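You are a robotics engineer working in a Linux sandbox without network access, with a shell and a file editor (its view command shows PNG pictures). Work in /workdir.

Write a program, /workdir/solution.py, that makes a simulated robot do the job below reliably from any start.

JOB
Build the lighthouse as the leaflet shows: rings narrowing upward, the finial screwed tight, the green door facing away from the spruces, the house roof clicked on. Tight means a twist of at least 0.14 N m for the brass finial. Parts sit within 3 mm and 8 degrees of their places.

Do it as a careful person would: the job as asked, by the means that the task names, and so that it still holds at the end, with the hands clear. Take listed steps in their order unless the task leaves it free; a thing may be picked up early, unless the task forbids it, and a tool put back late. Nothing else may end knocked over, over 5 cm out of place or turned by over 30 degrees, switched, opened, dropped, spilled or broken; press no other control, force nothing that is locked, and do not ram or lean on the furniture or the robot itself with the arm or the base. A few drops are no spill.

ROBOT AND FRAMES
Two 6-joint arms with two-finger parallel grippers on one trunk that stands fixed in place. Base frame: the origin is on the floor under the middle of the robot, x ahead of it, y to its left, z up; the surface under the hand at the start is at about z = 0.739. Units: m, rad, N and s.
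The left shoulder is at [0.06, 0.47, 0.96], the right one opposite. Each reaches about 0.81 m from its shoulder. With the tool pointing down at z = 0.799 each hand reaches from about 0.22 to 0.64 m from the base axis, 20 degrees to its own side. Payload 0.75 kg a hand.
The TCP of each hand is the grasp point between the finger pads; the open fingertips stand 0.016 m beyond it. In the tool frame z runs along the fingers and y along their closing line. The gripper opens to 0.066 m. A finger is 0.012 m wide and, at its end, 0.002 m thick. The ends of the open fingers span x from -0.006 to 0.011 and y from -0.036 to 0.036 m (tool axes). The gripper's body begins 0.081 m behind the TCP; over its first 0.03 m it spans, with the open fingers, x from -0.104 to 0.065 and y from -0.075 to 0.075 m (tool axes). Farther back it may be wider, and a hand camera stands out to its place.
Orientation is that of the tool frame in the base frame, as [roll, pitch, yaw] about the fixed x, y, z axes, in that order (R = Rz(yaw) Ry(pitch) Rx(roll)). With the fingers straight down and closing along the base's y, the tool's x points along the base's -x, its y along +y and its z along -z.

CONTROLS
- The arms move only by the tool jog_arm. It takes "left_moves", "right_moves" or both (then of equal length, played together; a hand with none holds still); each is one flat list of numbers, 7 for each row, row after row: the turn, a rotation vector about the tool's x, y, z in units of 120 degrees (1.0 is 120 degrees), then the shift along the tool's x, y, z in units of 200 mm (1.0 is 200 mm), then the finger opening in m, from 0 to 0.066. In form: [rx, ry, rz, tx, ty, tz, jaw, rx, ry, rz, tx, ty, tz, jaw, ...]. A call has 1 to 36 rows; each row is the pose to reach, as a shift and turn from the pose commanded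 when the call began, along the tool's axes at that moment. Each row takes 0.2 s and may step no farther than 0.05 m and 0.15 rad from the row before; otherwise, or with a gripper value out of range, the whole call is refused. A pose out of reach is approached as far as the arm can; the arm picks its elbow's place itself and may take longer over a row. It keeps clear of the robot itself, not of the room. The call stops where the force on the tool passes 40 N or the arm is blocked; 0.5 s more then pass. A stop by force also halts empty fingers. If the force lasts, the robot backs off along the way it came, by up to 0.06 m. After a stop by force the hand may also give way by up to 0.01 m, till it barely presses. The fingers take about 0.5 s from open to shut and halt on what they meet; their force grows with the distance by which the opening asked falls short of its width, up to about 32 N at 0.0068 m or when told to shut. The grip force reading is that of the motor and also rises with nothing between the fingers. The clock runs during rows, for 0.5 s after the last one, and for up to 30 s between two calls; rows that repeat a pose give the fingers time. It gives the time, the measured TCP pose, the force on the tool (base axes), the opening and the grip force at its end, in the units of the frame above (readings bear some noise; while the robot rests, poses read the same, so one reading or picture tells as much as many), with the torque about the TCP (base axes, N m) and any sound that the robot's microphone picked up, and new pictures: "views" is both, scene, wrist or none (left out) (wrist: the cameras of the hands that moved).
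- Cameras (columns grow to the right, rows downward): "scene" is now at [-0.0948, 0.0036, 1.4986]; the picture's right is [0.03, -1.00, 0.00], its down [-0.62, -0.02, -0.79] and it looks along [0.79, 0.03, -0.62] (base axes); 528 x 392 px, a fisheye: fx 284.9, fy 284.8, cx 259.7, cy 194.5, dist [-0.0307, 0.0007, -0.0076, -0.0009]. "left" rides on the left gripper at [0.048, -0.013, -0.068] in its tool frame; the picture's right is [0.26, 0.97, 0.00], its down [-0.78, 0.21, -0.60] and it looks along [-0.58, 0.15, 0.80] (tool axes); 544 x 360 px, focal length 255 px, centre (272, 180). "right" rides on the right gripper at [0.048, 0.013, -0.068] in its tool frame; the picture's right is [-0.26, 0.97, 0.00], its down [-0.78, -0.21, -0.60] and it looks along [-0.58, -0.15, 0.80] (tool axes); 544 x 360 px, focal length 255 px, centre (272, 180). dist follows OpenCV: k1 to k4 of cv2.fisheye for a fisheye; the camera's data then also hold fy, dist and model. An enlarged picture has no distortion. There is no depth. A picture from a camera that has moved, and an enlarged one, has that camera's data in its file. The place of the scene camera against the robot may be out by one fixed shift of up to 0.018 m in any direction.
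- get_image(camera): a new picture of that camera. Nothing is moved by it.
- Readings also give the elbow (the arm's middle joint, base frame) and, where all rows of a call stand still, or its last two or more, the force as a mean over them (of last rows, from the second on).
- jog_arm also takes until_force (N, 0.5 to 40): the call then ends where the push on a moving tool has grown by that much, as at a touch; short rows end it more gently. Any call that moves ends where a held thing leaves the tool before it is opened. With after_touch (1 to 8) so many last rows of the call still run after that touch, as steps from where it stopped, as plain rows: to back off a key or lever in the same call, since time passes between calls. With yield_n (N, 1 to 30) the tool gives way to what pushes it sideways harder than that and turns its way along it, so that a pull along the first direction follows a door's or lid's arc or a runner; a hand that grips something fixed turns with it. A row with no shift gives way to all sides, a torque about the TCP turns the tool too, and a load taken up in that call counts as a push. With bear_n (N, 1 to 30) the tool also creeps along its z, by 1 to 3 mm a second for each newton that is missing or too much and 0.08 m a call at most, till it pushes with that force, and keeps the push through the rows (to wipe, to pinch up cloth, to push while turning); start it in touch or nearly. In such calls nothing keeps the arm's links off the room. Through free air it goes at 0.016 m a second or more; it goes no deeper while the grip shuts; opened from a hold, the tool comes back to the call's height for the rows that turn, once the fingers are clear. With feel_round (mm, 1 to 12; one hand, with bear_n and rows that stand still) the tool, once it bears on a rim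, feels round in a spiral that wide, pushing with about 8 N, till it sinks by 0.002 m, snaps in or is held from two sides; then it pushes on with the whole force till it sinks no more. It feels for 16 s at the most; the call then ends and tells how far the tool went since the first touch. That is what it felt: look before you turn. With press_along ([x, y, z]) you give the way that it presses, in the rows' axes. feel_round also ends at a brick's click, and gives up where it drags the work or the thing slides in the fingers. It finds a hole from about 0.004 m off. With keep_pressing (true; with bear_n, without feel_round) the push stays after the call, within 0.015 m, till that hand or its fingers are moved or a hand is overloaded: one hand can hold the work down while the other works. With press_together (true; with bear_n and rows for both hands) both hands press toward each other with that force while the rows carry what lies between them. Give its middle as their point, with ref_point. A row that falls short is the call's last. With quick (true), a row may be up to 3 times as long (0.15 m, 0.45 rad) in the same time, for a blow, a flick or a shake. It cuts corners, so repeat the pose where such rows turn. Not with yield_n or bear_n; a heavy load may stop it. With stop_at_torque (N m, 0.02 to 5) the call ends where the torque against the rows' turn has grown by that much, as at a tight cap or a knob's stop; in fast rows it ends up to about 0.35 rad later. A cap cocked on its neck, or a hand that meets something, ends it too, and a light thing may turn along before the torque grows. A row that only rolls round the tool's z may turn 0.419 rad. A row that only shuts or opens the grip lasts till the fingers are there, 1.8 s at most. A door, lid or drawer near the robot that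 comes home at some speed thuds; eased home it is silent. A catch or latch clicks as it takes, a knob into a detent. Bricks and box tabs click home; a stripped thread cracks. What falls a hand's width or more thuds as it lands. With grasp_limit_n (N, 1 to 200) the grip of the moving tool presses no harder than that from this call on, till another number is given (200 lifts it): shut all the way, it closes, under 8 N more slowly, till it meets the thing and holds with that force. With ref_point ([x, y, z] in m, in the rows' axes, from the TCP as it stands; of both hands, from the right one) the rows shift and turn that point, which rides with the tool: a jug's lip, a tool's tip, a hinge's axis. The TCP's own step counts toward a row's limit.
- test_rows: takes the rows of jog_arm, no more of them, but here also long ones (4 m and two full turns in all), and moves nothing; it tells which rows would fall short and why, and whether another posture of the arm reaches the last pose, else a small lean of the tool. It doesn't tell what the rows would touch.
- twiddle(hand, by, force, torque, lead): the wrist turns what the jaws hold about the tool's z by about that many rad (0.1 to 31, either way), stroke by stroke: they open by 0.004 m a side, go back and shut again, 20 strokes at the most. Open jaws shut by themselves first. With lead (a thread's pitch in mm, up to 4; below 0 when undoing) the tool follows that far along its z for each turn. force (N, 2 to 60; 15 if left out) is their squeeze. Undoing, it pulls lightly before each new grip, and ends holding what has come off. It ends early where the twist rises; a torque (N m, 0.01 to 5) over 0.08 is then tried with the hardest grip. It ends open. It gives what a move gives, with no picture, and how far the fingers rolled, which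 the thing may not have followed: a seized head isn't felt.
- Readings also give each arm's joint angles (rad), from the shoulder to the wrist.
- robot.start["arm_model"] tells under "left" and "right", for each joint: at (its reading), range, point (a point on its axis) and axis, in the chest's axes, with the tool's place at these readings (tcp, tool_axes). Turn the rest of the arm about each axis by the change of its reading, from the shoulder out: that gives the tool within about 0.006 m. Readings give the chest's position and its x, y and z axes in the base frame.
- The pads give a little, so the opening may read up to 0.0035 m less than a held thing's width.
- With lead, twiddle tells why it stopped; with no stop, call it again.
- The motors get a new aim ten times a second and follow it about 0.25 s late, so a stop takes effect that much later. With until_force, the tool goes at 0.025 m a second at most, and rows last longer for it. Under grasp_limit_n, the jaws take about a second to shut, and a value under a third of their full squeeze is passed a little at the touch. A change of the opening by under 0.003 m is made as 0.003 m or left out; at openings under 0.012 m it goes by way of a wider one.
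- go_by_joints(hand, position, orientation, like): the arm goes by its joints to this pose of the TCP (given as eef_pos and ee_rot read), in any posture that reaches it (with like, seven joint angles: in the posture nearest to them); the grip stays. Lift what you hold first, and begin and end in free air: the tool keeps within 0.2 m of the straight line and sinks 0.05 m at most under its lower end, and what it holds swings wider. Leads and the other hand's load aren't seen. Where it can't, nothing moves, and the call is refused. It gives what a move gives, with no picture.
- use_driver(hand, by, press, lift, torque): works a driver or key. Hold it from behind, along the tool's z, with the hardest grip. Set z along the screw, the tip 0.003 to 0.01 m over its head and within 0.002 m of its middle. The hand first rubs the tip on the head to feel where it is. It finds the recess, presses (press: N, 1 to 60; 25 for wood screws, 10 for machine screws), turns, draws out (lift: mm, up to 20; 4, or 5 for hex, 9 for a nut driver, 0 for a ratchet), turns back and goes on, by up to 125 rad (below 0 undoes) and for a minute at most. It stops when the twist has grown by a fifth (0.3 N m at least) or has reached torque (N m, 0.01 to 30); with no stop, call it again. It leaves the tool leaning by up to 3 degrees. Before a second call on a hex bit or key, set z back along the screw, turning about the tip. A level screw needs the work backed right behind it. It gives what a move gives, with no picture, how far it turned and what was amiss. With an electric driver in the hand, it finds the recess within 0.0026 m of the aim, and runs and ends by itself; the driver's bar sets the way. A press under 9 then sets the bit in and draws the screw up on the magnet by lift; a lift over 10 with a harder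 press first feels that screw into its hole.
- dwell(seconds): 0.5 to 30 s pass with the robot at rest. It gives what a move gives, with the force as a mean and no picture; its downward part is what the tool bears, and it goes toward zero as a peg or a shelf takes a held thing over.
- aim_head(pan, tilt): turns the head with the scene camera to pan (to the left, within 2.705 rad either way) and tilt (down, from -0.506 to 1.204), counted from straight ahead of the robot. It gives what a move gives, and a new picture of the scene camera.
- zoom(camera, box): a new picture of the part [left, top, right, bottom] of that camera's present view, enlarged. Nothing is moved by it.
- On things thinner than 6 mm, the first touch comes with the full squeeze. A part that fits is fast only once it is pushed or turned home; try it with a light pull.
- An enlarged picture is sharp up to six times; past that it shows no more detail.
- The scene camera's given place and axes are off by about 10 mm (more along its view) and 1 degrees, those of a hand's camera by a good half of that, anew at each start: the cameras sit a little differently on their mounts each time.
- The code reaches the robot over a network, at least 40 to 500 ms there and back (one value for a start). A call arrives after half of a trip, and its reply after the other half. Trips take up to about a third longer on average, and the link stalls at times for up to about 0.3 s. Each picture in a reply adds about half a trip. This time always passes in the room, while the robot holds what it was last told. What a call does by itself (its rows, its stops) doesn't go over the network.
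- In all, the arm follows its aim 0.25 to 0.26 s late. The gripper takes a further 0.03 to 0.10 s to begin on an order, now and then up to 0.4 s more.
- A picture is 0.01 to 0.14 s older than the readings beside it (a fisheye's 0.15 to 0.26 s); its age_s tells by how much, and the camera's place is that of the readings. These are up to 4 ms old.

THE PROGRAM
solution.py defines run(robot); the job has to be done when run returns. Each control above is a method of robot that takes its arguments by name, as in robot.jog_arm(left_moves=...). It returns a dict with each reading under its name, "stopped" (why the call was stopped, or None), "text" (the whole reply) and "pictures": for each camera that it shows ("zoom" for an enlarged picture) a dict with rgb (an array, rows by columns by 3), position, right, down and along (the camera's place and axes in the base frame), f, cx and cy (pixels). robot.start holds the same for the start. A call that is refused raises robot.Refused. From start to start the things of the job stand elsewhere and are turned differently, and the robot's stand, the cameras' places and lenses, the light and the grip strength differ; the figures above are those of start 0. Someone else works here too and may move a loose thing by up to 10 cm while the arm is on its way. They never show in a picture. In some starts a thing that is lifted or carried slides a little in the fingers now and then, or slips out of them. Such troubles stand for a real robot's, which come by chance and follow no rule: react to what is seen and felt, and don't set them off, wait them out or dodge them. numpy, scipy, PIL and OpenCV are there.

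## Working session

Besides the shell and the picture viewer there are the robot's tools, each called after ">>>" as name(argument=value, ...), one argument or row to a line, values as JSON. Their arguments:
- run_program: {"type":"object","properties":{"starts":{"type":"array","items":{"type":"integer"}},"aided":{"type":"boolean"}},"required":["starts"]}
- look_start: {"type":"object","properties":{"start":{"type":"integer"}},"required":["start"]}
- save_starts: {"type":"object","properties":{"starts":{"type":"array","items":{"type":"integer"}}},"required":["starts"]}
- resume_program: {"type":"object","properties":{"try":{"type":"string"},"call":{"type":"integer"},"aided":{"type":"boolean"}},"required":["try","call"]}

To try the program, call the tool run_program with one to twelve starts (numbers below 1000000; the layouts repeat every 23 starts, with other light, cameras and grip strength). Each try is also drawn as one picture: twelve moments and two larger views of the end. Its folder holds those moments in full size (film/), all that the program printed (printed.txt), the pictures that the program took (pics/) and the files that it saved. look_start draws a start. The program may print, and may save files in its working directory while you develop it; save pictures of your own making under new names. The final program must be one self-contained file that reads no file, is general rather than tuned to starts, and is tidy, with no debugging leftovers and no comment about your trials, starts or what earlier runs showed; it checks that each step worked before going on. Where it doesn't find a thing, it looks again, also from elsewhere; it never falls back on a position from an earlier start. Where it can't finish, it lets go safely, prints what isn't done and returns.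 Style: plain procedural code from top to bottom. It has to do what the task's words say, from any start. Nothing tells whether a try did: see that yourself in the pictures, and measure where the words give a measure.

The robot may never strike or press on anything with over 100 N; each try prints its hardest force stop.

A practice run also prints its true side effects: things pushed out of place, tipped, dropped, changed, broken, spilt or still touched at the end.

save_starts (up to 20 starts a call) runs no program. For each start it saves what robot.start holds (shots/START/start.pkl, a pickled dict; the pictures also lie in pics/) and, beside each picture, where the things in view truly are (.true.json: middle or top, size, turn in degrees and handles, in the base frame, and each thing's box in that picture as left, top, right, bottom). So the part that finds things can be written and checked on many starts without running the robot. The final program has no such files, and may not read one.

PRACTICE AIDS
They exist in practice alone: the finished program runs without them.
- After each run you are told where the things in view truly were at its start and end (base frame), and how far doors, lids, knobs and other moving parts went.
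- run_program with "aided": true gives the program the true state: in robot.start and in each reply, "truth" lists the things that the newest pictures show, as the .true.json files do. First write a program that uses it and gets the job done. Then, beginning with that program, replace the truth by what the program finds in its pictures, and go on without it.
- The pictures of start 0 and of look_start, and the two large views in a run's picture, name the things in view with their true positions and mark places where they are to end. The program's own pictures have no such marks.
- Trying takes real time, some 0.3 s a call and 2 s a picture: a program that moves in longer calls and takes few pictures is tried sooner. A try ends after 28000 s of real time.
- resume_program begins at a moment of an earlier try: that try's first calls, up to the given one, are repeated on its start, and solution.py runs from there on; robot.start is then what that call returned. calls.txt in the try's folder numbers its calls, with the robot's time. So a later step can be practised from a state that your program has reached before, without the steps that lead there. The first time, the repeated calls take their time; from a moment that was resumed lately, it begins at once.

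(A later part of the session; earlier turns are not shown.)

View /workdir/tmp/a.png

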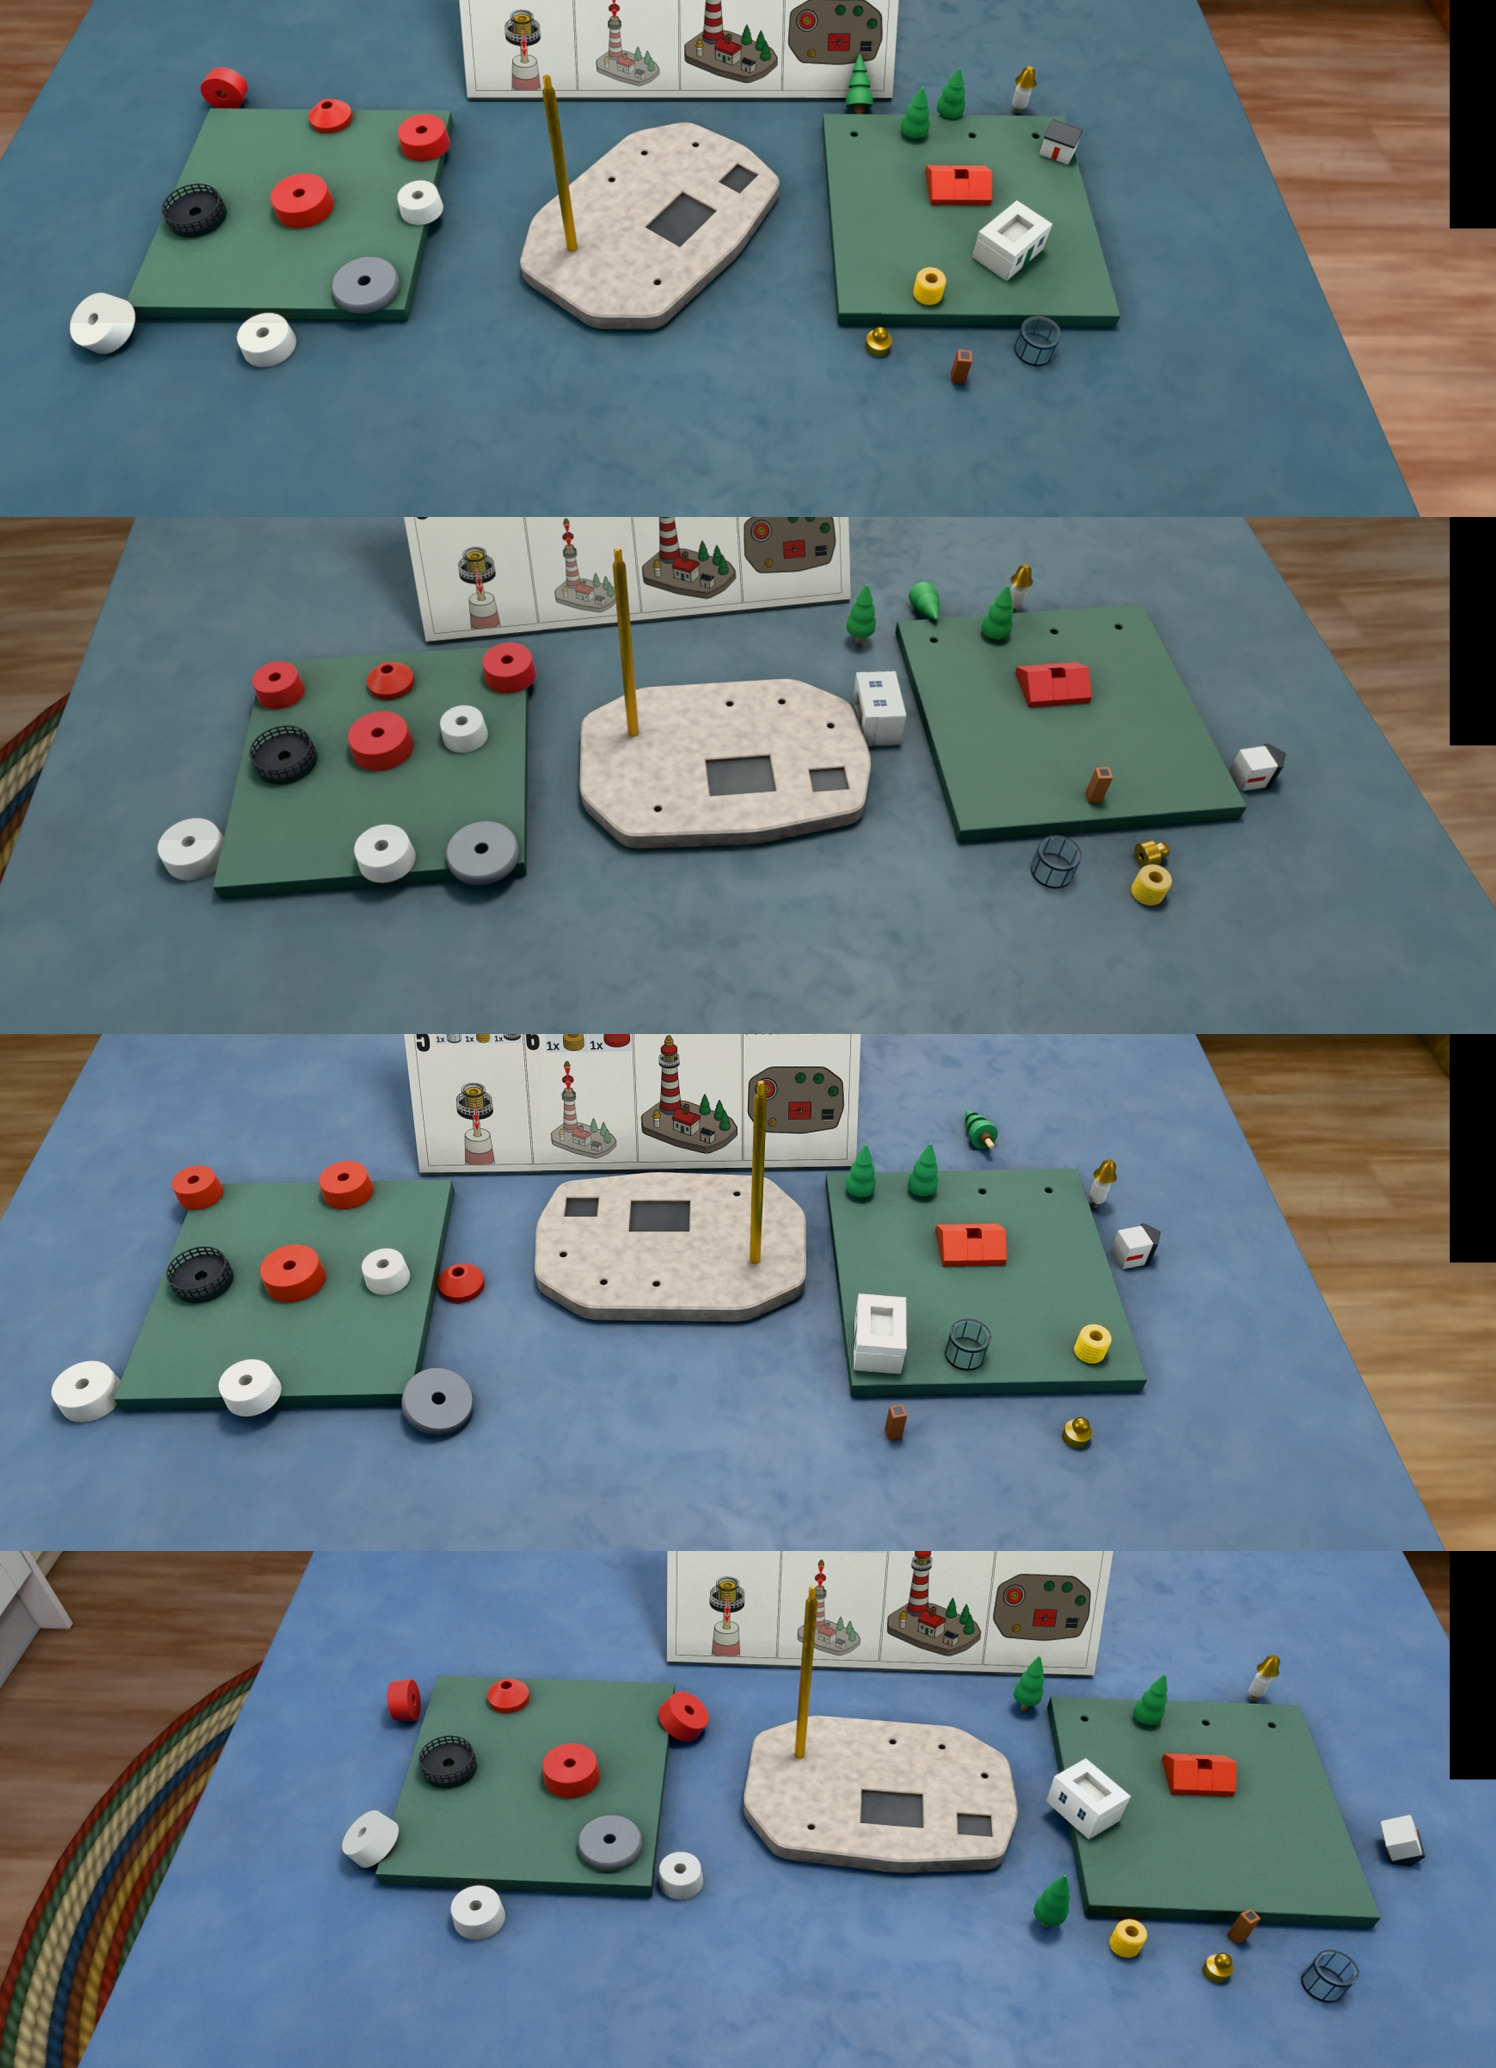

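```bash
cd /workdir && ls && ls src exp data && wc -l src/*.py
```

```text
data
dev.py
dl.py
exp
keep.sh
mont.py
par.json
pics
runs
shapes_dev.py
shots
solution.py
src
start0
tmp
data:
e1_0
e1_1
e1_2
e1_6
e3_3
e4_3
e4_7
e5_0
e5_2
sv_0
sv_1
sv_10
sv_11
sv_2
sv_3
sv_4
sv_5
sv_6
sv_7
sv_8
sv_9

exp:
base.py
e1.py
e2.py
e3.py
e4.py
e5.py

src:
10_geometry.py
20_mesh.py
22_kit.py
25_colour.py
30_fit.py
40_arm.py
45_motion.py
50_survey.py
55_calibrate.py
   64 src/10_geometry.py
   90 src/20_mesh.py
   87 src/22_kit.py
   43 src/25_colour.py
  171 src/30_fit.py
   71 src/40_arm.py
   36 src/45_motion.py
   82 src/50_survey.py
   60 src/55_calibrate.py
  704 total
```

```bash
cd /workdir && cat src/10_geometry.py src/20_mesh.py src/22_kit.py
```

```text
import itertools
from types import SimpleNamespace

import cv2
import numpy as np

# ---------------------------------------------------------------- poses

X, Y, Z = np.eye(3)
MM = 1e-3
DEG = np.pi / 180
norm = np.linalg.norm
inv = np.linalg.inv


def turn(vector):
    """Rotation matrix of a rotation vector."""
    return cv2.Rodrigues(np.asarray(vector, float))[0]


def turn_vector(R):
    """Rotation vector of a rotation matrix or pose."""
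    v = np.array([R[2, 1] - R[1, 2], R[0, 2] - R[2, 0], R[1, 0] - R[0, 1]]) / 2
    if norm(v) < 1e-3 and np.trace(R[:3, :3]) > 0:
        return v
    return cv2.Rodrigues(np.ascontiguousarray(R[:3, :3]))[0].ravel()


def pose(R=np.eye(3), p=(0, 0, 0)):
    T = np.zeros(np.broadcast_shapes(np.shape(R)[:-2], np.shape(p)[:-1]) + (4, 4))
    T[..., :3, :3], T[..., :3, 3], T[..., 3, 3] = R, p, 1
    return T


def apply(T, points):
    return np.asarray(points) @ T[:3, :3].T + T[:3, 3]


def shifted(T, by):
    return pose(T[..., :3, :3], T[..., :3, 3] + by)


def nudged(T, x):
    """T shifted by x[:3] and turned about its own origin by x[3:6], along the outer axes."""
    return pose(turn(x[3:6]) @ T[:3, :3], T[:3, 3] + x[:3])


def scaled(T, s):
    return T * [s, s, s, 1]


def unit(v):
    return v / np.maximum(norm(v, axis=-1, keepdims=True), 1e-12)


def angle_between(a, b):
    return np.arccos(np.clip(unit(a) @ unit(b), -1, 1))


def shortest_turn(a, b):
    """The smallest rotation that takes direction a to direction b."""
    return turn(unit(np.cross(a, b) + 1e-9 * X) * angle_between(a, b))


# ---------------------------------------------------------------- shapes

(RED, GREEN, BRASS, AMBER, BRICK, WOOD, BARK, WHITE, GREY, BLACK, STONE, SHADE, MAT, DARK, WIRE) = range(15)


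def loft(rings, paints):
    """Closed mesh through anticlockwise rings of points (mm), with one paint for each band."""
    rings = np.asarray(rings, float)
    k, n = rings.shape[:2]
    V = rings.reshape(-1, 3)
    _, first, same = np.unique(V.round(6) + 0.0, axis=0, return_index=True, return_inverse=True)
    a = first[same.ravel()].reshape(k, n)
    b = np.roll(a, -1, axis=1)
    F = np.concatenate([np.stack([a[:-1], b[:-1], b[1:]], -1), np.stack([a[:-1], b[1:], a[1:]], -1)], 1)
    F, paint = F.reshape(-1, 3), np.repeat(np.broadcast_to(paints, k - 1), 2 * n)
    proper = (F != np.roll(F, 1, axis=1)).all(1)
    F, paint = F[proper], paint[proper]
    N = unit(np.cross(V[F[:, 1]] - V[F[:, 0]], V[F[:, 2]] - V[F[:, 0]]))
    halves = np.sort(np.stack([F, np.roll(F, -1, axis=1)], -1).reshape(-1, 2), axis=1)
    order = np.lexsort(halves.T)
    sides = (order // 3).reshape(-1, 2)
    sharp = ((N[sides[:, 0]] * N[sides[:, 1]]).sum(1) < 0.6) | (paint[sides[:, 0]] != paint[sides[:, 1]])
    return dict(V=V * MM, F=F, N=N, paint=paint, edges=halves[order[::2]], sides=sides, sharp=sharp)


def join(*meshes):
    """Union of meshes; one that is wound inside out cuts a hollow."""
    out = dict(meshes[0])
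    for m in meshes[1:]:
        offset = dict(F=len(out['V']), edges=len(out['V']), sides=len(out['F']))
        out = {k: np.concatenate([out[k], m[k] + offset[k] if k in offset else m[k]]) for k in out}
    return out


def lathe(profile, paints, at=(0, 0), n=32):
    """Body of revolution from (diameter, height) pairs."""
    a = np.arange(n) * 2 * np.pi / n
    circle = np.stack([np.cos(a), np.sin(a), 0 * a], 1) * (1 + (np.pi / n) ** 2 / 3) / 2
    return loft([circle * d + [*at, z] for d, z in profile], paints)


def block(profile, paints, at=(0, 0)):
    """Body of rectangular sections from (length, width, height) triples."""
    square = np.array([[1, 1, 0], [-1, 1, 0], [-1, -1, 0], [1, -1, 0]]) / 2
    return loft([square * [l, w, 0] + [*at, z] for l, w, z in profile], paints)


def prism(section, length, paint):
    """A section of (y, z) pairs drawn out along x."""
    ring = np.pad(np.array(section, float), ((0, 0), (1, 0)))
    middle = ring * 0 + ring.mean(0)
    half = X * length / 2
    return loft([middle - half, ring - half, ring + half, middle + half], paint)


def patch(x, y, z, width, height, paint):
    """A door or window painted on a wall that faces along y."""
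    ring = np.array([[1, 0, 1], [1, 0, -1], [-1, 0, -1], [-1, 0, 1]]) * [width / 2, 0, height / 2]
    return loft(np.array([ring * 0 - 0.02 * Y, ring, ring * 0 + 0.02 * Y]) + [x, y, z], paint)


def rounded(corners, radius, inset):
    """Outline of a convex polygon with rounded corners, moved inward by inset."""
    c = np.array(corners, float)
    after = unit(np.roll(c, -1, 0) - c) @ [[0, -1], [1, 0]]
    before = np.roll(after, 1, 0)
    centres = c - radius * (before + after) / (1 + (before * after).sum(1, keepdims=True))
    t = np.linspace(0, 1, 4)[None, :, None]
    return (centres[:, None] + (radius - inset) * unit(before[:, None] * (1 - t) + after[:, None] * t)).reshape(-1, 2)


def showing(mesh, edges):
    """The mesh with only some of its edges to be looked for."""
    return {**mesh, **{k: mesh[k][edges] for k in ('edges', 'sides', 'sharp')}}


def dent(mesh):
    """A hollow without the edges of its mouth, which hardly show."""
    return showing(mesh, mesh['V'][mesh['edges'], 2].max(1) < mesh['V'][:, 2].max())


def hoop(d, z):
    return lathe([(d - 0.1, z), (d, z - 0.03), (d, z + 0.03), (d - 0.1, z)], WIRE)


def tube(profile, paint):
    """A body of revolution with the bore for the rod."""
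    return lathe([(11, profile[0][1]), *profile, (11, profile[-1][1]), (11, profile[0][1])], paint)


# ---------------------------------------------------------------- the kit, in mm at full size

USUAL_SIZE = 0.96
DECK, ROD_TOP, POCKET_DEPTH, MAT_THICKNESS = 22.6, 227, 5, 18
ROD, BELL_HOLE, HOUSE_POCKET, SHED_POCKET = (-79, 31.4), (-63, -56.6), (11, -26.6), (87, -38.6)
SPRUCE_HOLES = [(11, 59.4), (59, 57.4), (99, 23.4)]


def ledge_mesh():
    corners = [(-125.3, 57.6), (-128.7, -33.2), (-93.1, -82.4), (18.5, -88.4), (111.4, -74.7), (128.8, -17.4),
               (123.1, 51.2), (74.9, 87.4), (-70.4, 89.5)]
    levels = [(0, 0, 3.8), (1, 0, 3.8), (1, 0, DECK - 2.5), (1, 1.75, DECK), (0, 0, DECK)]
    slab = loft([np.insert(k * rounded(corners, 20, inset), 2, z, 1) for k, inset, z in levels], [SHADE, SHADE, STONE, STONE])
    rod = lathe([(0, DECK), (9.8, DECK), (9.8, 211.9), (5.8, 216.6), (5.8, 226), (3.8, ROD_TOP), (0, ROD_TOP)], BRASS, ROD, 24)
    holes = [lathe([(0, DECK), (8.5, DECK), (6.5, DECK - 1), (0, DECK - 1)], [STONE, STONE, DARK], at, 16)
             for at in [BELL_HOLE, *SPRUCE_HOLES]]
    floor = DECK - POCKET_DEPTH
    pockets = [block([(0, 0, DECK), (l + 2, w + 2, DECK), (l, w, DECK - 1), (l, w, floor), (0, 0, floor)],
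                     [STONE, STONE, SHADE, SHADE], at) for l, w, at in ((57.6, 41.4, HOUSE_POCKET), (31.8, 25.5, SHED_POCKET))]
    return join(slab, rod, *map(dent, holes + pockets))


def mat_mesh():
    mesh = block([(0, 0, 0), (260, 250, 0), (260, 250, MAT_THICKNESS), (0, 0, MAT_THICKNESS)], [DARK, DARK, MAT])
    return showing(mesh, mesh['V'][mesh['edges'], 2].min(1) > 0)


def fingers_mesh(gap):
    sections = [(-66, -25, 30, 6.3, 28), (-57, -25, 32, 6.3, 28), (-42.6, -21.1, 20.7, 5.1, 26.3), (16, -1.3, 8.9, 0, 0.5)]
    rings = np.array([[(a, inner, z), (b, inner, z), (b, outer, z), (a, outer, z)] for z, a, b, inner, outer in sections])
    rings = np.array([rings[0] * 0 + rings[0].mean(0), *rings, rings[0] * 0 + rings[-1].mean(0)]) + Y * gap / 2 / MM
    mesh = join(loft(rings, DARK), loft(rings[:, ::-1] * [1, -1, 1], DARK))
    return {**mesh, 'sharp': mesh['sharp'] & False}


def house_mesh():
    walls = block([(0, 0, 0.3), (56, 40, 0.3), (56, 40, 35.8), (30.8, 18.6, 35.8), (30.8, 18.6, 26), (0, 0, 26)], WHITE)
    windows = [patch(side * x, y, 21, 7.7, 11, DARK) for side in (-1, 1) for x, y in ((16, -20.1), (12, 20.1))]
    return join(walls, patch(0, -20.1, 14, 10.8, 24, GREEN), *windows)


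def shed_mesh():
    return join(block([(0, 0, 0), (30, 24, 0), (30, 24, 24), (0, 0, 24)], WHITE), patch(0, -12.1, 9.5, 5.8, 17, RED),
                prism([(-14, 24), (14, 24), (14, 26.7), (0, 37), (-14, 26.7)], 31, BLACK))


def roof_mesh():
    body = prism([(-23, 0), (23, 0), (23, 7.7), (0, 23.4), (-23, 7.7)], 58, RED)
    mouth = np.array([(1, 0, 23.4), (1, 1, 19), (-1, 1, 19), (-1, 0, 23.4), (-1, -1, 19), (1, -1, 19)]) * [6.45, 6.45, 1]
    flue = loft([mouth * 0 + Z * 23.4, mouth, mouth * [1, 1, 0] + Z * 5, mouth * 0 + Z * 5], RED)
    flue['N'][:6] *= -1
    flue['sharp'] &= flue['sides'].max(1) >= 6
    return join(body, flue, block([(0, 0, -8), (30, 18, -8), (30, 18, 0), (0, 0, 0)], RED))


def window_mesh():
    bars = [lathe([(0, 2), (0.1, 2), (0.1, 26), (0, 26)], WIRE, 16.8 * about_z[:2], 3)
            for about_z in (turn(Z * k * np.pi / 4)[0] for k in range(8))]
    return join(hoop(33.8, 1.2), hoop(33.8, 26.8), *bars)


def ring_mesh(k):
    return tube([(54 - 2.8 * k, 0.3), (51.2 - 2.8 * k, 20.7)], (RED, WHITE)[k % 2])


LEDGE = ledge_mesh()
PAD = mat_mesh()
RINGS = [f'{size} {colour} ring' for size in ('large', 'medium', 'small') for colour in ('red', 'white')]
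MESHES = {
    'bell post': lathe([(0, 0), (4.2, 0), (6.2, 1), (6.2, 12), (16, 12), (16, 31.6), (9, 35), (5.2, 35), (5.2, 41.5), (21.6, 41.5),
                        (15.7, 45.7), (12.5, 55.3), (5.7, 59.4), (0, 59.4)], [WOOD] * 3 + [WHITE] * 4 + [BLACK] + [BRASS] * 5, n=24),
    'spruce': lathe([(0, 0), (4.4, 0), (6.2, 1), (6.2, 12), (11, 12), (11, 19.2), (28, 19.2), (28, 29.3), (18.6, 39.3), (23, 39.3),
                     (22.2, 45.3), (13.2, 55.2), (16, 55.2), (1.8, 73.6), (0, 73.6)], [WOOD] * 3 + [BARK] * 2 + [GREEN] * 9, n=24),
    'shed': shed_mesh(),
    'house': house_mesh(),
    'roof': roof_mesh(),
    'chimney': block([(0, 0, 0), (11.7, 11.7, 0), (11.7, 11.7, 34), (7.1, 7.1, 34), (0, 0, 34)], [BRICK] * 3 + [SHADE]),
    'plinth': tube([(58, 0.5), (55.5, 11.7)], GREY),
    **{name: ring_mesh(k) for k, name in enumerate(RINGS)},
    'gallery': join(tube([(52, 0), (53, 8)], BLACK), hoop(52, 19.2)),
    'lens': tube([(24.4, 0.3), (26, 6), (26, 18), (24.4, 23.7)], AMBER),
    'window': window_mesh(),
    'dome': tube([(42, 0.3), (42, 8), (19.1, 19.8)], RED),
    'finial': lathe([(0, 9), (7, 9), (7, 0), (21, 0), (21, 10.7), (8, 12.5), (12.3, 16), (12.5, 20), (8, 23.4), (0, 24.5)], BRASS),
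}
```

```bash
cd /workdir && cat src/25_colour.py src/30_fit.py src/40_arm.py src/45_motion.py
```

```text
# ---------------------------------------------------------------- colours

# For each paint, the ranges of log(red/green), log(blue/green) and log(brightness/128).
PAINT = np.float32([ranges for _, ranges in sorted({
    RED: [(0.72, 2.6), (-1.5, 0.15), (-1.1, 0.9)],
    GREEN: [(-2.6, -0.72), (-1.0, -0.33), (-1.0, 0.8)],
    BRASS: [(0.03, 0.42), (-3.0, -0.5), (-1.1, 0.6)],
    AMBER: [(0.03, 0.42), (-3.4, -0.3), (-0.3, 0.9)],
    BRICK: [(0.38, 0.72), (-1.2, -0.25), (-0.8, 0.6)],
    WOOD: [(0.05, 0.35), (-0.9, -0.18), (-1.0, 0.6)],
    BARK: [(0.25, 0.75), (-1.0, -0.2), (-1.4, 0.1)],
    WHITE: [(-0.07, 0.05), (-0.07, 0.04), (-0.15, 0.9)],
    GREY: [(-0.11, 0.0), (-0.01, 0.08), (-0.7, 0.45)],
    BLACK: [(-0.13, 0.06), (-0.06, 0.09), (-3.0, -0.3)],
    STONE: [(0.0, 0.1), (-0.11, -0.02), (0.1, 0.8)],
    SHADE: [(-0.12, 0.2), (-0.2, 0.12), (-1.3, 0.0)],
    MAT: [(-0.45, -0.19), (-0.24, -0.05), (-0.4, 0.5)],
    DARK: [(-1.2, 0.6), (-0.6, 0.7), (-3.0, -0.65)],
    WIRE: [(-1.2, 0.6), (-0.6, 0.7), (-3.0, -0.3)],
}.items())])
STONE_COLOUR = np.array([205, 195, 182])


def tone(rgb):
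    logs = np.log(rgb + np.float32(8))
    return np.stack([logs[..., 0] - logs[..., 1], logs[..., 2] - logs[..., 1], logs.max(-1) - np.float32(np.log(136))], -1)


def likeness(tones, paint):
    """From 0 to 1, how well tones go with a paint."""
    beyond = tones - np.clip(tones, PAINT[paint, :, 0], PAINT[paint, :, 1])
    blur = 0.025 + 0.025 * np.exp(-tones[..., 2])
    d = (beyond[..., 0] ** 2 + beyond[..., 1] ** 2) / blur ** 2 + (beyond[..., 2] / 0.2) ** 2
    return 1 / (1 + d * np.sqrt(d))


def prepare(picture, gain=1):
    """A picture made ready for fitting, with the camera's pose as the robot gives it."""
    u, _, v = np.linalg.svd(np.column_stack([picture['right'], picture['down'], picture['along']]))
    return dict(rgb=cv2.GaussianBlur(picture['rgb'] * np.float32(gain) * np.ones(3, np.float32), (0, 0), 0.6), f=picture['f'],
                centre=np.array([picture['cx'], picture['cy']]) - 0.5, given=pose(u @ v, picture['position']))


# ---------------------------------------------------------------- fitting shapes to pictures


def pixels(pic, points):
    """Columns and rows of points given in the camera's frame."""
    return points[..., :2] / np.maximum(points[..., 2:], 1e-4) * pic['f'] + pic['centre']


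def inside(pic, uv, margin=2):
    h, w = pic['rgb'].shape[:2]
    return (uv[..., 0] > margin) & (uv[..., 1] > margin) & (uv[..., 0] < w - 1 - margin) & (uv[..., 1] < h - 1 - margin)


def sample(image, uv):
    uv = np.ascontiguousarray(uv, np.float32)
    return cv2.remap(image, uv, None, cv2.INTER_LINEAR, borderMode=cv2.BORDER_REPLICATE)


def cross(a, b):
    return a[..., [1, 2, 0]] * b[..., [2, 0, 1]] - a[..., [2, 0, 1]] * b[..., [1, 2, 0]]


def hidden(points, mesh, T):
    """Which points (camera frame) have some thickness of the mesh at T in front of them."""
    V = apply(T, mesh['V'])
    flat, spots = V[:, :2] / np.maximum(V[:, 2:], 1e-4), points[:, :2] / points[:, 2:]
    near = ((spots >= flat.min(0)) & (spots <= flat.max(0))).all(1) & (points[:, 2] > V[:, 2].min())
    if not near.any():
        return near
    corners = flat[mesh['F']]
    A = V[mesh['F'][((corners.max(1) >= spots[near].min(0)) & (corners.min(1) <= spots[near].max(0))).all(1)]]
    planes = cross(A, np.roll(A, -1, axis=1))
    volume = (planes[:, 0] * A[:, 2]).sum(1)
    p = points[near] + 1e-7 * np.array([0.7, 1.3, 0])
    s = [(planes[:, k] * np.sign(volume)[:, None]) @ p.T for k in range(3)]
    face, point = np.nonzero((s[0] > 0) & (s[1] > 0) & (s[2] > 0))
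    share = np.abs(volume[face]) / (s[0][face, point] + s[1][face, point] + s[2][face, point])
    depth = np.bincount(point, -np.sign(volume[face]) * np.maximum(1 - share, 0), len(p)) * norm(p, axis=1)
    near[near] = depth > 0.4 * MM
    return near


def outline(pic, mesh, T, others=(), count=250):
    """Points along the visible contours and creases of a mesh, with their normals in the picture."""
    V = apply(T, mesh['V'])
    facing = -(unit(mesh['N'] @ T[:3, :3].T) * unit(V[mesh['F'][:, 0]])).sum(1)[mesh['sides']]
    contour = facing.prod(1) < 0
    ids = np.flatnonzero((contour | (mesh['sharp'] & (facing.min(1) > 0.1))) & (V[mesh['edges'], 2].min(1) > 0.01))
    ends = pixels(pic, V[mesh['edges'][ids]])
    run = np.concatenate([[0], np.cumsum(norm(ends[:, 1] - ends[:, 0], axis=1))])
    at = np.arange(0.7, run[-1], max(2.0, run[-1] / 5000))
    k = np.searchsorted(run, at) - 1
    t = (at - run[k]) / (run[k + 1] - run[k])
    shown = np.flatnonzero(inside(pic, ends[k, 0] + t[:, None] * (ends[k, 1] - ends[k, 0])))
    stride = len(shown) // (2 * count) + 1
    k, t = k[shown[::stride]], t[shown[::stride]]
    a, b = mesh['edges'][ids[k]].T
    t = t * V[a, 2] / (t * V[a, 2] + (1 - t) * V[b, 2])
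    points = mesh['V'][a] + t[:, None] * (mesh['V'][b] - mesh['V'][a])
    seen = np.ones(len(k), bool)
    for other, U in [(mesh, T), *others]:
        seen[seen] = ~hidden(apply(T, points[seen]), other, U)
    k, t, points = k[seen], t[seen], points[seen]
    e = ids[k]
    front = facing[e].argmax(1)
    face, back = mesh['sides'][e, front], mesh['sides'][e, 1 - front]
    uv = pixels(pic, apply(T, points))
    normal = unit(ends[k, 1] - ends[k, 0]) @ [[0, 1], [-1, 0]]
    inward = pixels(pic, apply(T, points * 0.99 + 0.01 * mesh['V'][mesh['F'][face]].mean(1))) - uv
    normal *= np.where((normal * inward).sum(1) > 0, -1, 1)[:, None]
    return dict(points=points, uv=uv, normal=normal, edge=e, t=t, inner=mesh['paint'][face],
                outer=np.where(contour[e], -1, mesh['paint'][back]), spacing=stride * max(2.0, run[-1] / 5000),
                pixel=np.abs(V[:, 2].mean()) / pic['f'])


def edge_worth(line, before, after):
    """How well the colours on the two sides of edges go with an outline's paints."""
    inner, outer = line['inner'][:, None], line['outer'][:, None]
    beyond = likeness(tone(after), np.where(outer < 0, inner, outer))
    worth = (0.04 + 0.96 * likeness(tone(before), inner)) * np.where(outer < 0, 1 - 0.6 * beyond, 0.1 + 0.9 * beyond)
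    return np.where(inner == WIRE, 1, worth)


def edge_strength(line, before, at, after):
    """The step in colour across edges; for wires, how much darker they are than both sides."""
    dip = (np.minimum(before, after) - at).sum(-1)
    return np.where(line['inner'][:, None] == WIRE, np.maximum(dip, 0), norm(after - before, axis=-1))


def find_edges(pic, line, reach):
    """For each outline point, the offsets and worths of the three likeliest edges along its normal."""
    steps = np.arange(-int(reach) - 2, int(reach) + 3)
    normal = line['normal'][:, None]
    rays, along = line['uv'][:, None] + steps[:, None] * normal, normal @ [[0, 1], [-1, 0]]
    span = np.where(line['inner'] == WIRE, max(2.0, 1.4 * MM / line['pixel']), 1)[:, None, None]
    colours = [sum(sample(pic['rgb'], rays + k * span * normal + j * along) for j in (-1, 0, 1)) / 3 for k in range(-2, 3)]
    strength = edge_strength(line, *colours[1:4])
    left, mid, right = strength[:, :-2], strength[:, 1:-1], strength[:, 2:]
    worth = (mid >= left) * (mid > right) * mid ** 2 / (mid ** 2 + 20 ** 2) * edge_worth(line, colours[0], colours[4])[:, 1:-1]
    offset = steps[1:-1] + np.clip((right - left) / np.maximum(4 * mid - 2 * left - 2 * right, 1e-6), -0.5, 0.5)
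    best = np.argsort(-worth, axis=1)[:, :3]
    return np.take_along_axis(offset, best, 1), np.take_along_axis(worth, best, 1)


def match(sight, T, slack):
    """Distances (px) from the outline at T to the edges found, their weights, and their slopes against T."""
    pic, line = sight['pic'], sight['line']
    P = apply(T, line['points'])
    gaps = sight['offset'] - ((pixels(pic, P) - line['uv']) * line['normal']).sum(1)[:, None]
    noise = np.hypot(0.5, 0.12 * MM * pic['f'] / P[:, 2])
    chance = sight['worth'] * np.exp(-0.5 * gaps ** 2 / (slack ** 2 + 2 * noise[:, None] ** 2))
    best = chance.argmax(1)
    gap, chance = gaps[np.arange(len(P)), best], chance.max(1)
    sight['hit'] = chance / (chance + 0.15) * 1.15
    sight['support'] = sight['hit'].mean()
    weight = sight['hit'] / noise ** 2 * min(1, 40 / len(P)) / (1 + 0.2 * slack ** 2)
    pull = np.column_stack([line['normal'], -(line['normal'] * P[:, :2]).sum(1) / P[:, 2]]) * pic['f'] / P[:, 2:]
    slope = pull[:, :, None] * np.column_stack([line['points'], np.ones(len(P))])[:, None]
    return gap, weight, slope.reshape(-1, 12)


def fit(sights, sigma, reaches=(10, 5, 3), x=None):
    """Corrections x, of prior spread sigma, that lay meshes on the edges in their pictures.

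    A sight holds pic, mesh, place (x -> pose in the camera's frame) and what may hide the mesh;
    it is given the support that its outline finds. Returns x and its covariance.
    """
    sigma = np.asarray(sigma, float)
    x = np.zeros(len(sigma)) if x is None else np.array(x, float)
    for reach in reaches:
        live = []
        for s in sights:
            T = s['place'](x)
            s['line'], s['support'] = outline(s['pic'], s['mesh'], T, s.get('others', ()), s.get('count', 250)), 0.0
            s['hit'] = np.zeros(len(s['line']['uv']))
            if len(s['hit']) >= 8:
                s['offset'], s['worth'] = find_edges(s['pic'], s['line'], reach * s.get('wider', 1))
                s['moves'] = np.zeros((12, len(x)))
                for k in s.get('free', range(len(x))):
                    s['moves'][:, k] = (s['place'](x + 1e-6 * (np.arange(len(x)) == k)) - T)[:3].ravel() / 1e-6
                live.append(s)
        for slack in (0.6 * reach, 0.4 * reach, 0.25 * reach, 0.2 * reach):
            H, g = np.diag(sigma ** -2), -x / sigma ** 2
            for s in live:
                gap, weight, slope = match(s, s['place'](x), slack * s.get('wider', 1))
                J = slope @ s['moves']
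                H, g = H + J.T @ (J * weight[:, None]), g + J.T @ (gap * weight)
            x = x + np.linalg.solve(H, g)
    return x, inv(H)


def slide(pic, mesh, T, reach, depth=0.0, others=()):
    """T, moved by up to reach across the view and depth along it, to where the outline meets edges of its paint."""
    line = outline(pic, mesh, T, others, 60)
    if len(line['uv']) < 8:
        return T
    P = apply(T, line['points'])
    size = P[:, 2].mean() / pic['f']
    k = max(1.0, reach / size / 14)
    across, along = (np.arange(-int(r / size / k / step), int(r / size / k / step) + 1) * size * k * step
                     for r, step in ((reach, 1), (depth, 2)))
    grid = np.stack(np.meshgrid(across, across, along), -1).reshape(-1, 3)
    moves = grid @ shortest_turn(Z, P.mean(0)).T
    small = cv2.resize(pic['rgb'], None, fx=1 / k, fy=1 / k, interpolation=cv2.INTER_AREA)
    uv = (pixels(pic, P[:, None] + moves) + 0.5) / k - 0.5
    colours = [sample(small, uv + side * line['normal'][:, None]) for side in (-1.4, 0, 1.4)]
    step = edge_strength(line, *colours) ** 2
    score = (step / (step + 30 ** 2) * edge_worth(line, colours[0], colours[2])).mean(0)
    return shifted(T, moves[np.argmax(score * (1 - 0.1 * ((grid / [reach, reach, depth + MM]) ** 2).sum(1)))])


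# ---------------------------------------------------------------- the arms' geometry

HANDS = ('left', 'right')
SIDE = dict(left=1, right=-1)
SHOULDER = {hand: np.array([0.06, 0.47 * SIDE[hand], 0.96]) for hand in HANDS}
UPPER_ARM, CRANK, FOREARM, HAND_LENGTH = 0.30585, 0.19596, 0.3, 0.1997
WRIST_TO_TOOL = np.array([[0., 0, 1], [0, 1, 0], [-1, 0, 0]])
DOWN = np.diag([-1., 1, -1])
LOWEST = np.array([-2.9, -1.7, 0.45, -2.9, 0.22, -2.9])
HIGHEST = np.array([2.9, 1.15, 2.7, 2.9, 2.1, 2.9])
WIDE = 0.066


def about(axis, angle):
    """Rotations about coordinate axis 0, 1 or 2."""
    i, j = (axis + 1) % 3, (axis + 2) % 3
    R = np.zeros(np.shape(angle) + (3, 3))
    R[..., axis, axis] = 1
    R[..., i, i] = R[..., j, j] = np.cos(angle)
    R[..., j, i] = np.sin(angle)
    R[..., i, j] = -R[..., j, i]
    return R


def tool(p, heading, lean=0.0, roll=0.0):
    """Tool pose at p whose fingers lean from straight down toward a heading."""
    return pose(about(2, heading) @ about(1, -lean) @ DOWN @ about(2, roll), p)


def links(hand, q):
    """Tool pose, elbow and wrist at joint angles q."""
    q = np.moveaxis(q, -1, 0)
    waist = about(2, q[0])
    elbow = SHOULDER[hand] + UPPER_ARM * (waist @ about(1, q[1] + CRANK))[..., 2]
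    forearm = waist @ about(1, q[1] + q[2] - np.pi / 2)
    wrist = elbow + FOREARM * forearm[..., 0]
    R = forearm @ about(0, q[3]) @ about(1, q[4]) @ about(0, q[5])
    return pose(R @ WRIST_TO_TOOL, wrist + HAND_LENGTH * R[..., 0]), elbow, wrist


def joints_for(hand, T):
    """Joint angles for tool poses; beyond reach, the arm comes out stretched."""
    x, y, z = np.moveaxis(T[..., :3, 3] - HAND_LENGTH * T[..., :3, 2] - SHOULDER[hand], -1, 0)
    span = np.clip(np.sqrt(x * x + y * y + z * z), 0.1, UPPER_ARM + FOREARM - 1e-6)
    rise = np.arctan2(np.hypot(x, y), z) - np.arccos((UPPER_ARM ** 2 + span ** 2 - FOREARM ** 2) / (2 * UPPER_ARM * span))
    bend = np.arccos((span ** 2 - UPPER_ARM ** 2 - FOREARM ** 2) / (2 * UPPER_ARM * FOREARM))
    waist = np.arctan2(y, x)
    M = about(1, np.pi / 2 - rise - bend) @ about(2, -waist) @ T[..., :3, :3] @ WRIST_TO_TOOL.T
    return np.stack([waist, rise - CRANK, bend + CRANK, np.arctan2(M[..., 1, 0], -M[..., 2, 0]),
                     np.arccos(np.clip(M[..., 0, 0], -1, 1)), np.arctan2(M[..., 0, 1], M[..., 0, 2])], -1)


def leeway(q):
    """How far (rad) joint angles are from the nearest limit."""
    return np.minimum(q - LOWEST, HIGHEST - q).min(-1)


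def jacobian(hand, q, point=(0, 0, 0)):
    """How a point of the tool moves with each joint."""
    T = links(hand, q + 1e-6 * np.eye(7, 6))[0]
    P = T[:, :3, :3] @ point + T[:, :3, 3]
    return (P[:6] - P[6]) / 1e-6


def weight_torque(hand, q):
    """Torque of the arm's own weight at each joint."""
    T, elbow, wrist = links(hand, q[..., None, :] + 1e-6 * np.eye(7, 6))
    energy = 8.5 * elbow[..., 2] + 7.8 * wrist[..., 2] + 3.7 * T[..., 2, 3]
    return (energy[..., 6:] - energy[..., :6]) / 1e-6


# ---------------------------------------------------------------- moving the soft arms

PLAY = np.array([3, 17, 7.5, 3, 3, 3.5]) * 1e-3  # rad by which friction holds each joint back
GIVE = np.array([0, 3.1, 1.5, 6, 8, 0]) * 1e-3  # rad by which each joint sinks under 1 N m of the arm's weight
BEND = np.array([0, -0.5, 0, 0, 0, 0]) * 1e-3  # the same for what the readings do not show


def read_pose(reply, hand):
    roll, pitch, yaw = reply[hand + '_ee_rot']
    return pose(about(2, yaw) @ about(1, pitch) @ about(0, roll), reply[hand + '_eef_pos'])


def new_arm(hand, start):
    angles = joints_for(hand, read_pose(start, hand))
    picture = prepare(start['pictures'][hand])
    return SimpleNamespace(hand=hand, command=links(hand, angles - GIVE * weight_torque(hand, angles))[0], jaw=WIDE,
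                           zero=np.zeros(6), bias=np.zeros(6), way=np.zeros(6), gain=np.ones(3),
                           mount=inv(read_pose(start, hand)) @ picture['given'])


def true_angles(arm, angles):
    return angles + arm.zero + BEND * weight_torque(arm.hand, angles)


def note(w, reply):
    """Takes the arms' state from a reply."""
    for hand, arm in w.arms.items():
        arm.angles = joints_for(hand, read_pose(reply, hand))
        arm.q = true_angles(arm, arm.angles)
        arm.tcp, arm.gap = links(hand, arm.q)[0], reply[hand + '_finger_gap']
        arm.force = np.array(reply.get(hand + '_mean force', reply[hand + '_contact_force']))
        arm.torque = np.array(reply[hand + '_torque'])
    w.reply = reply
    return reply
```

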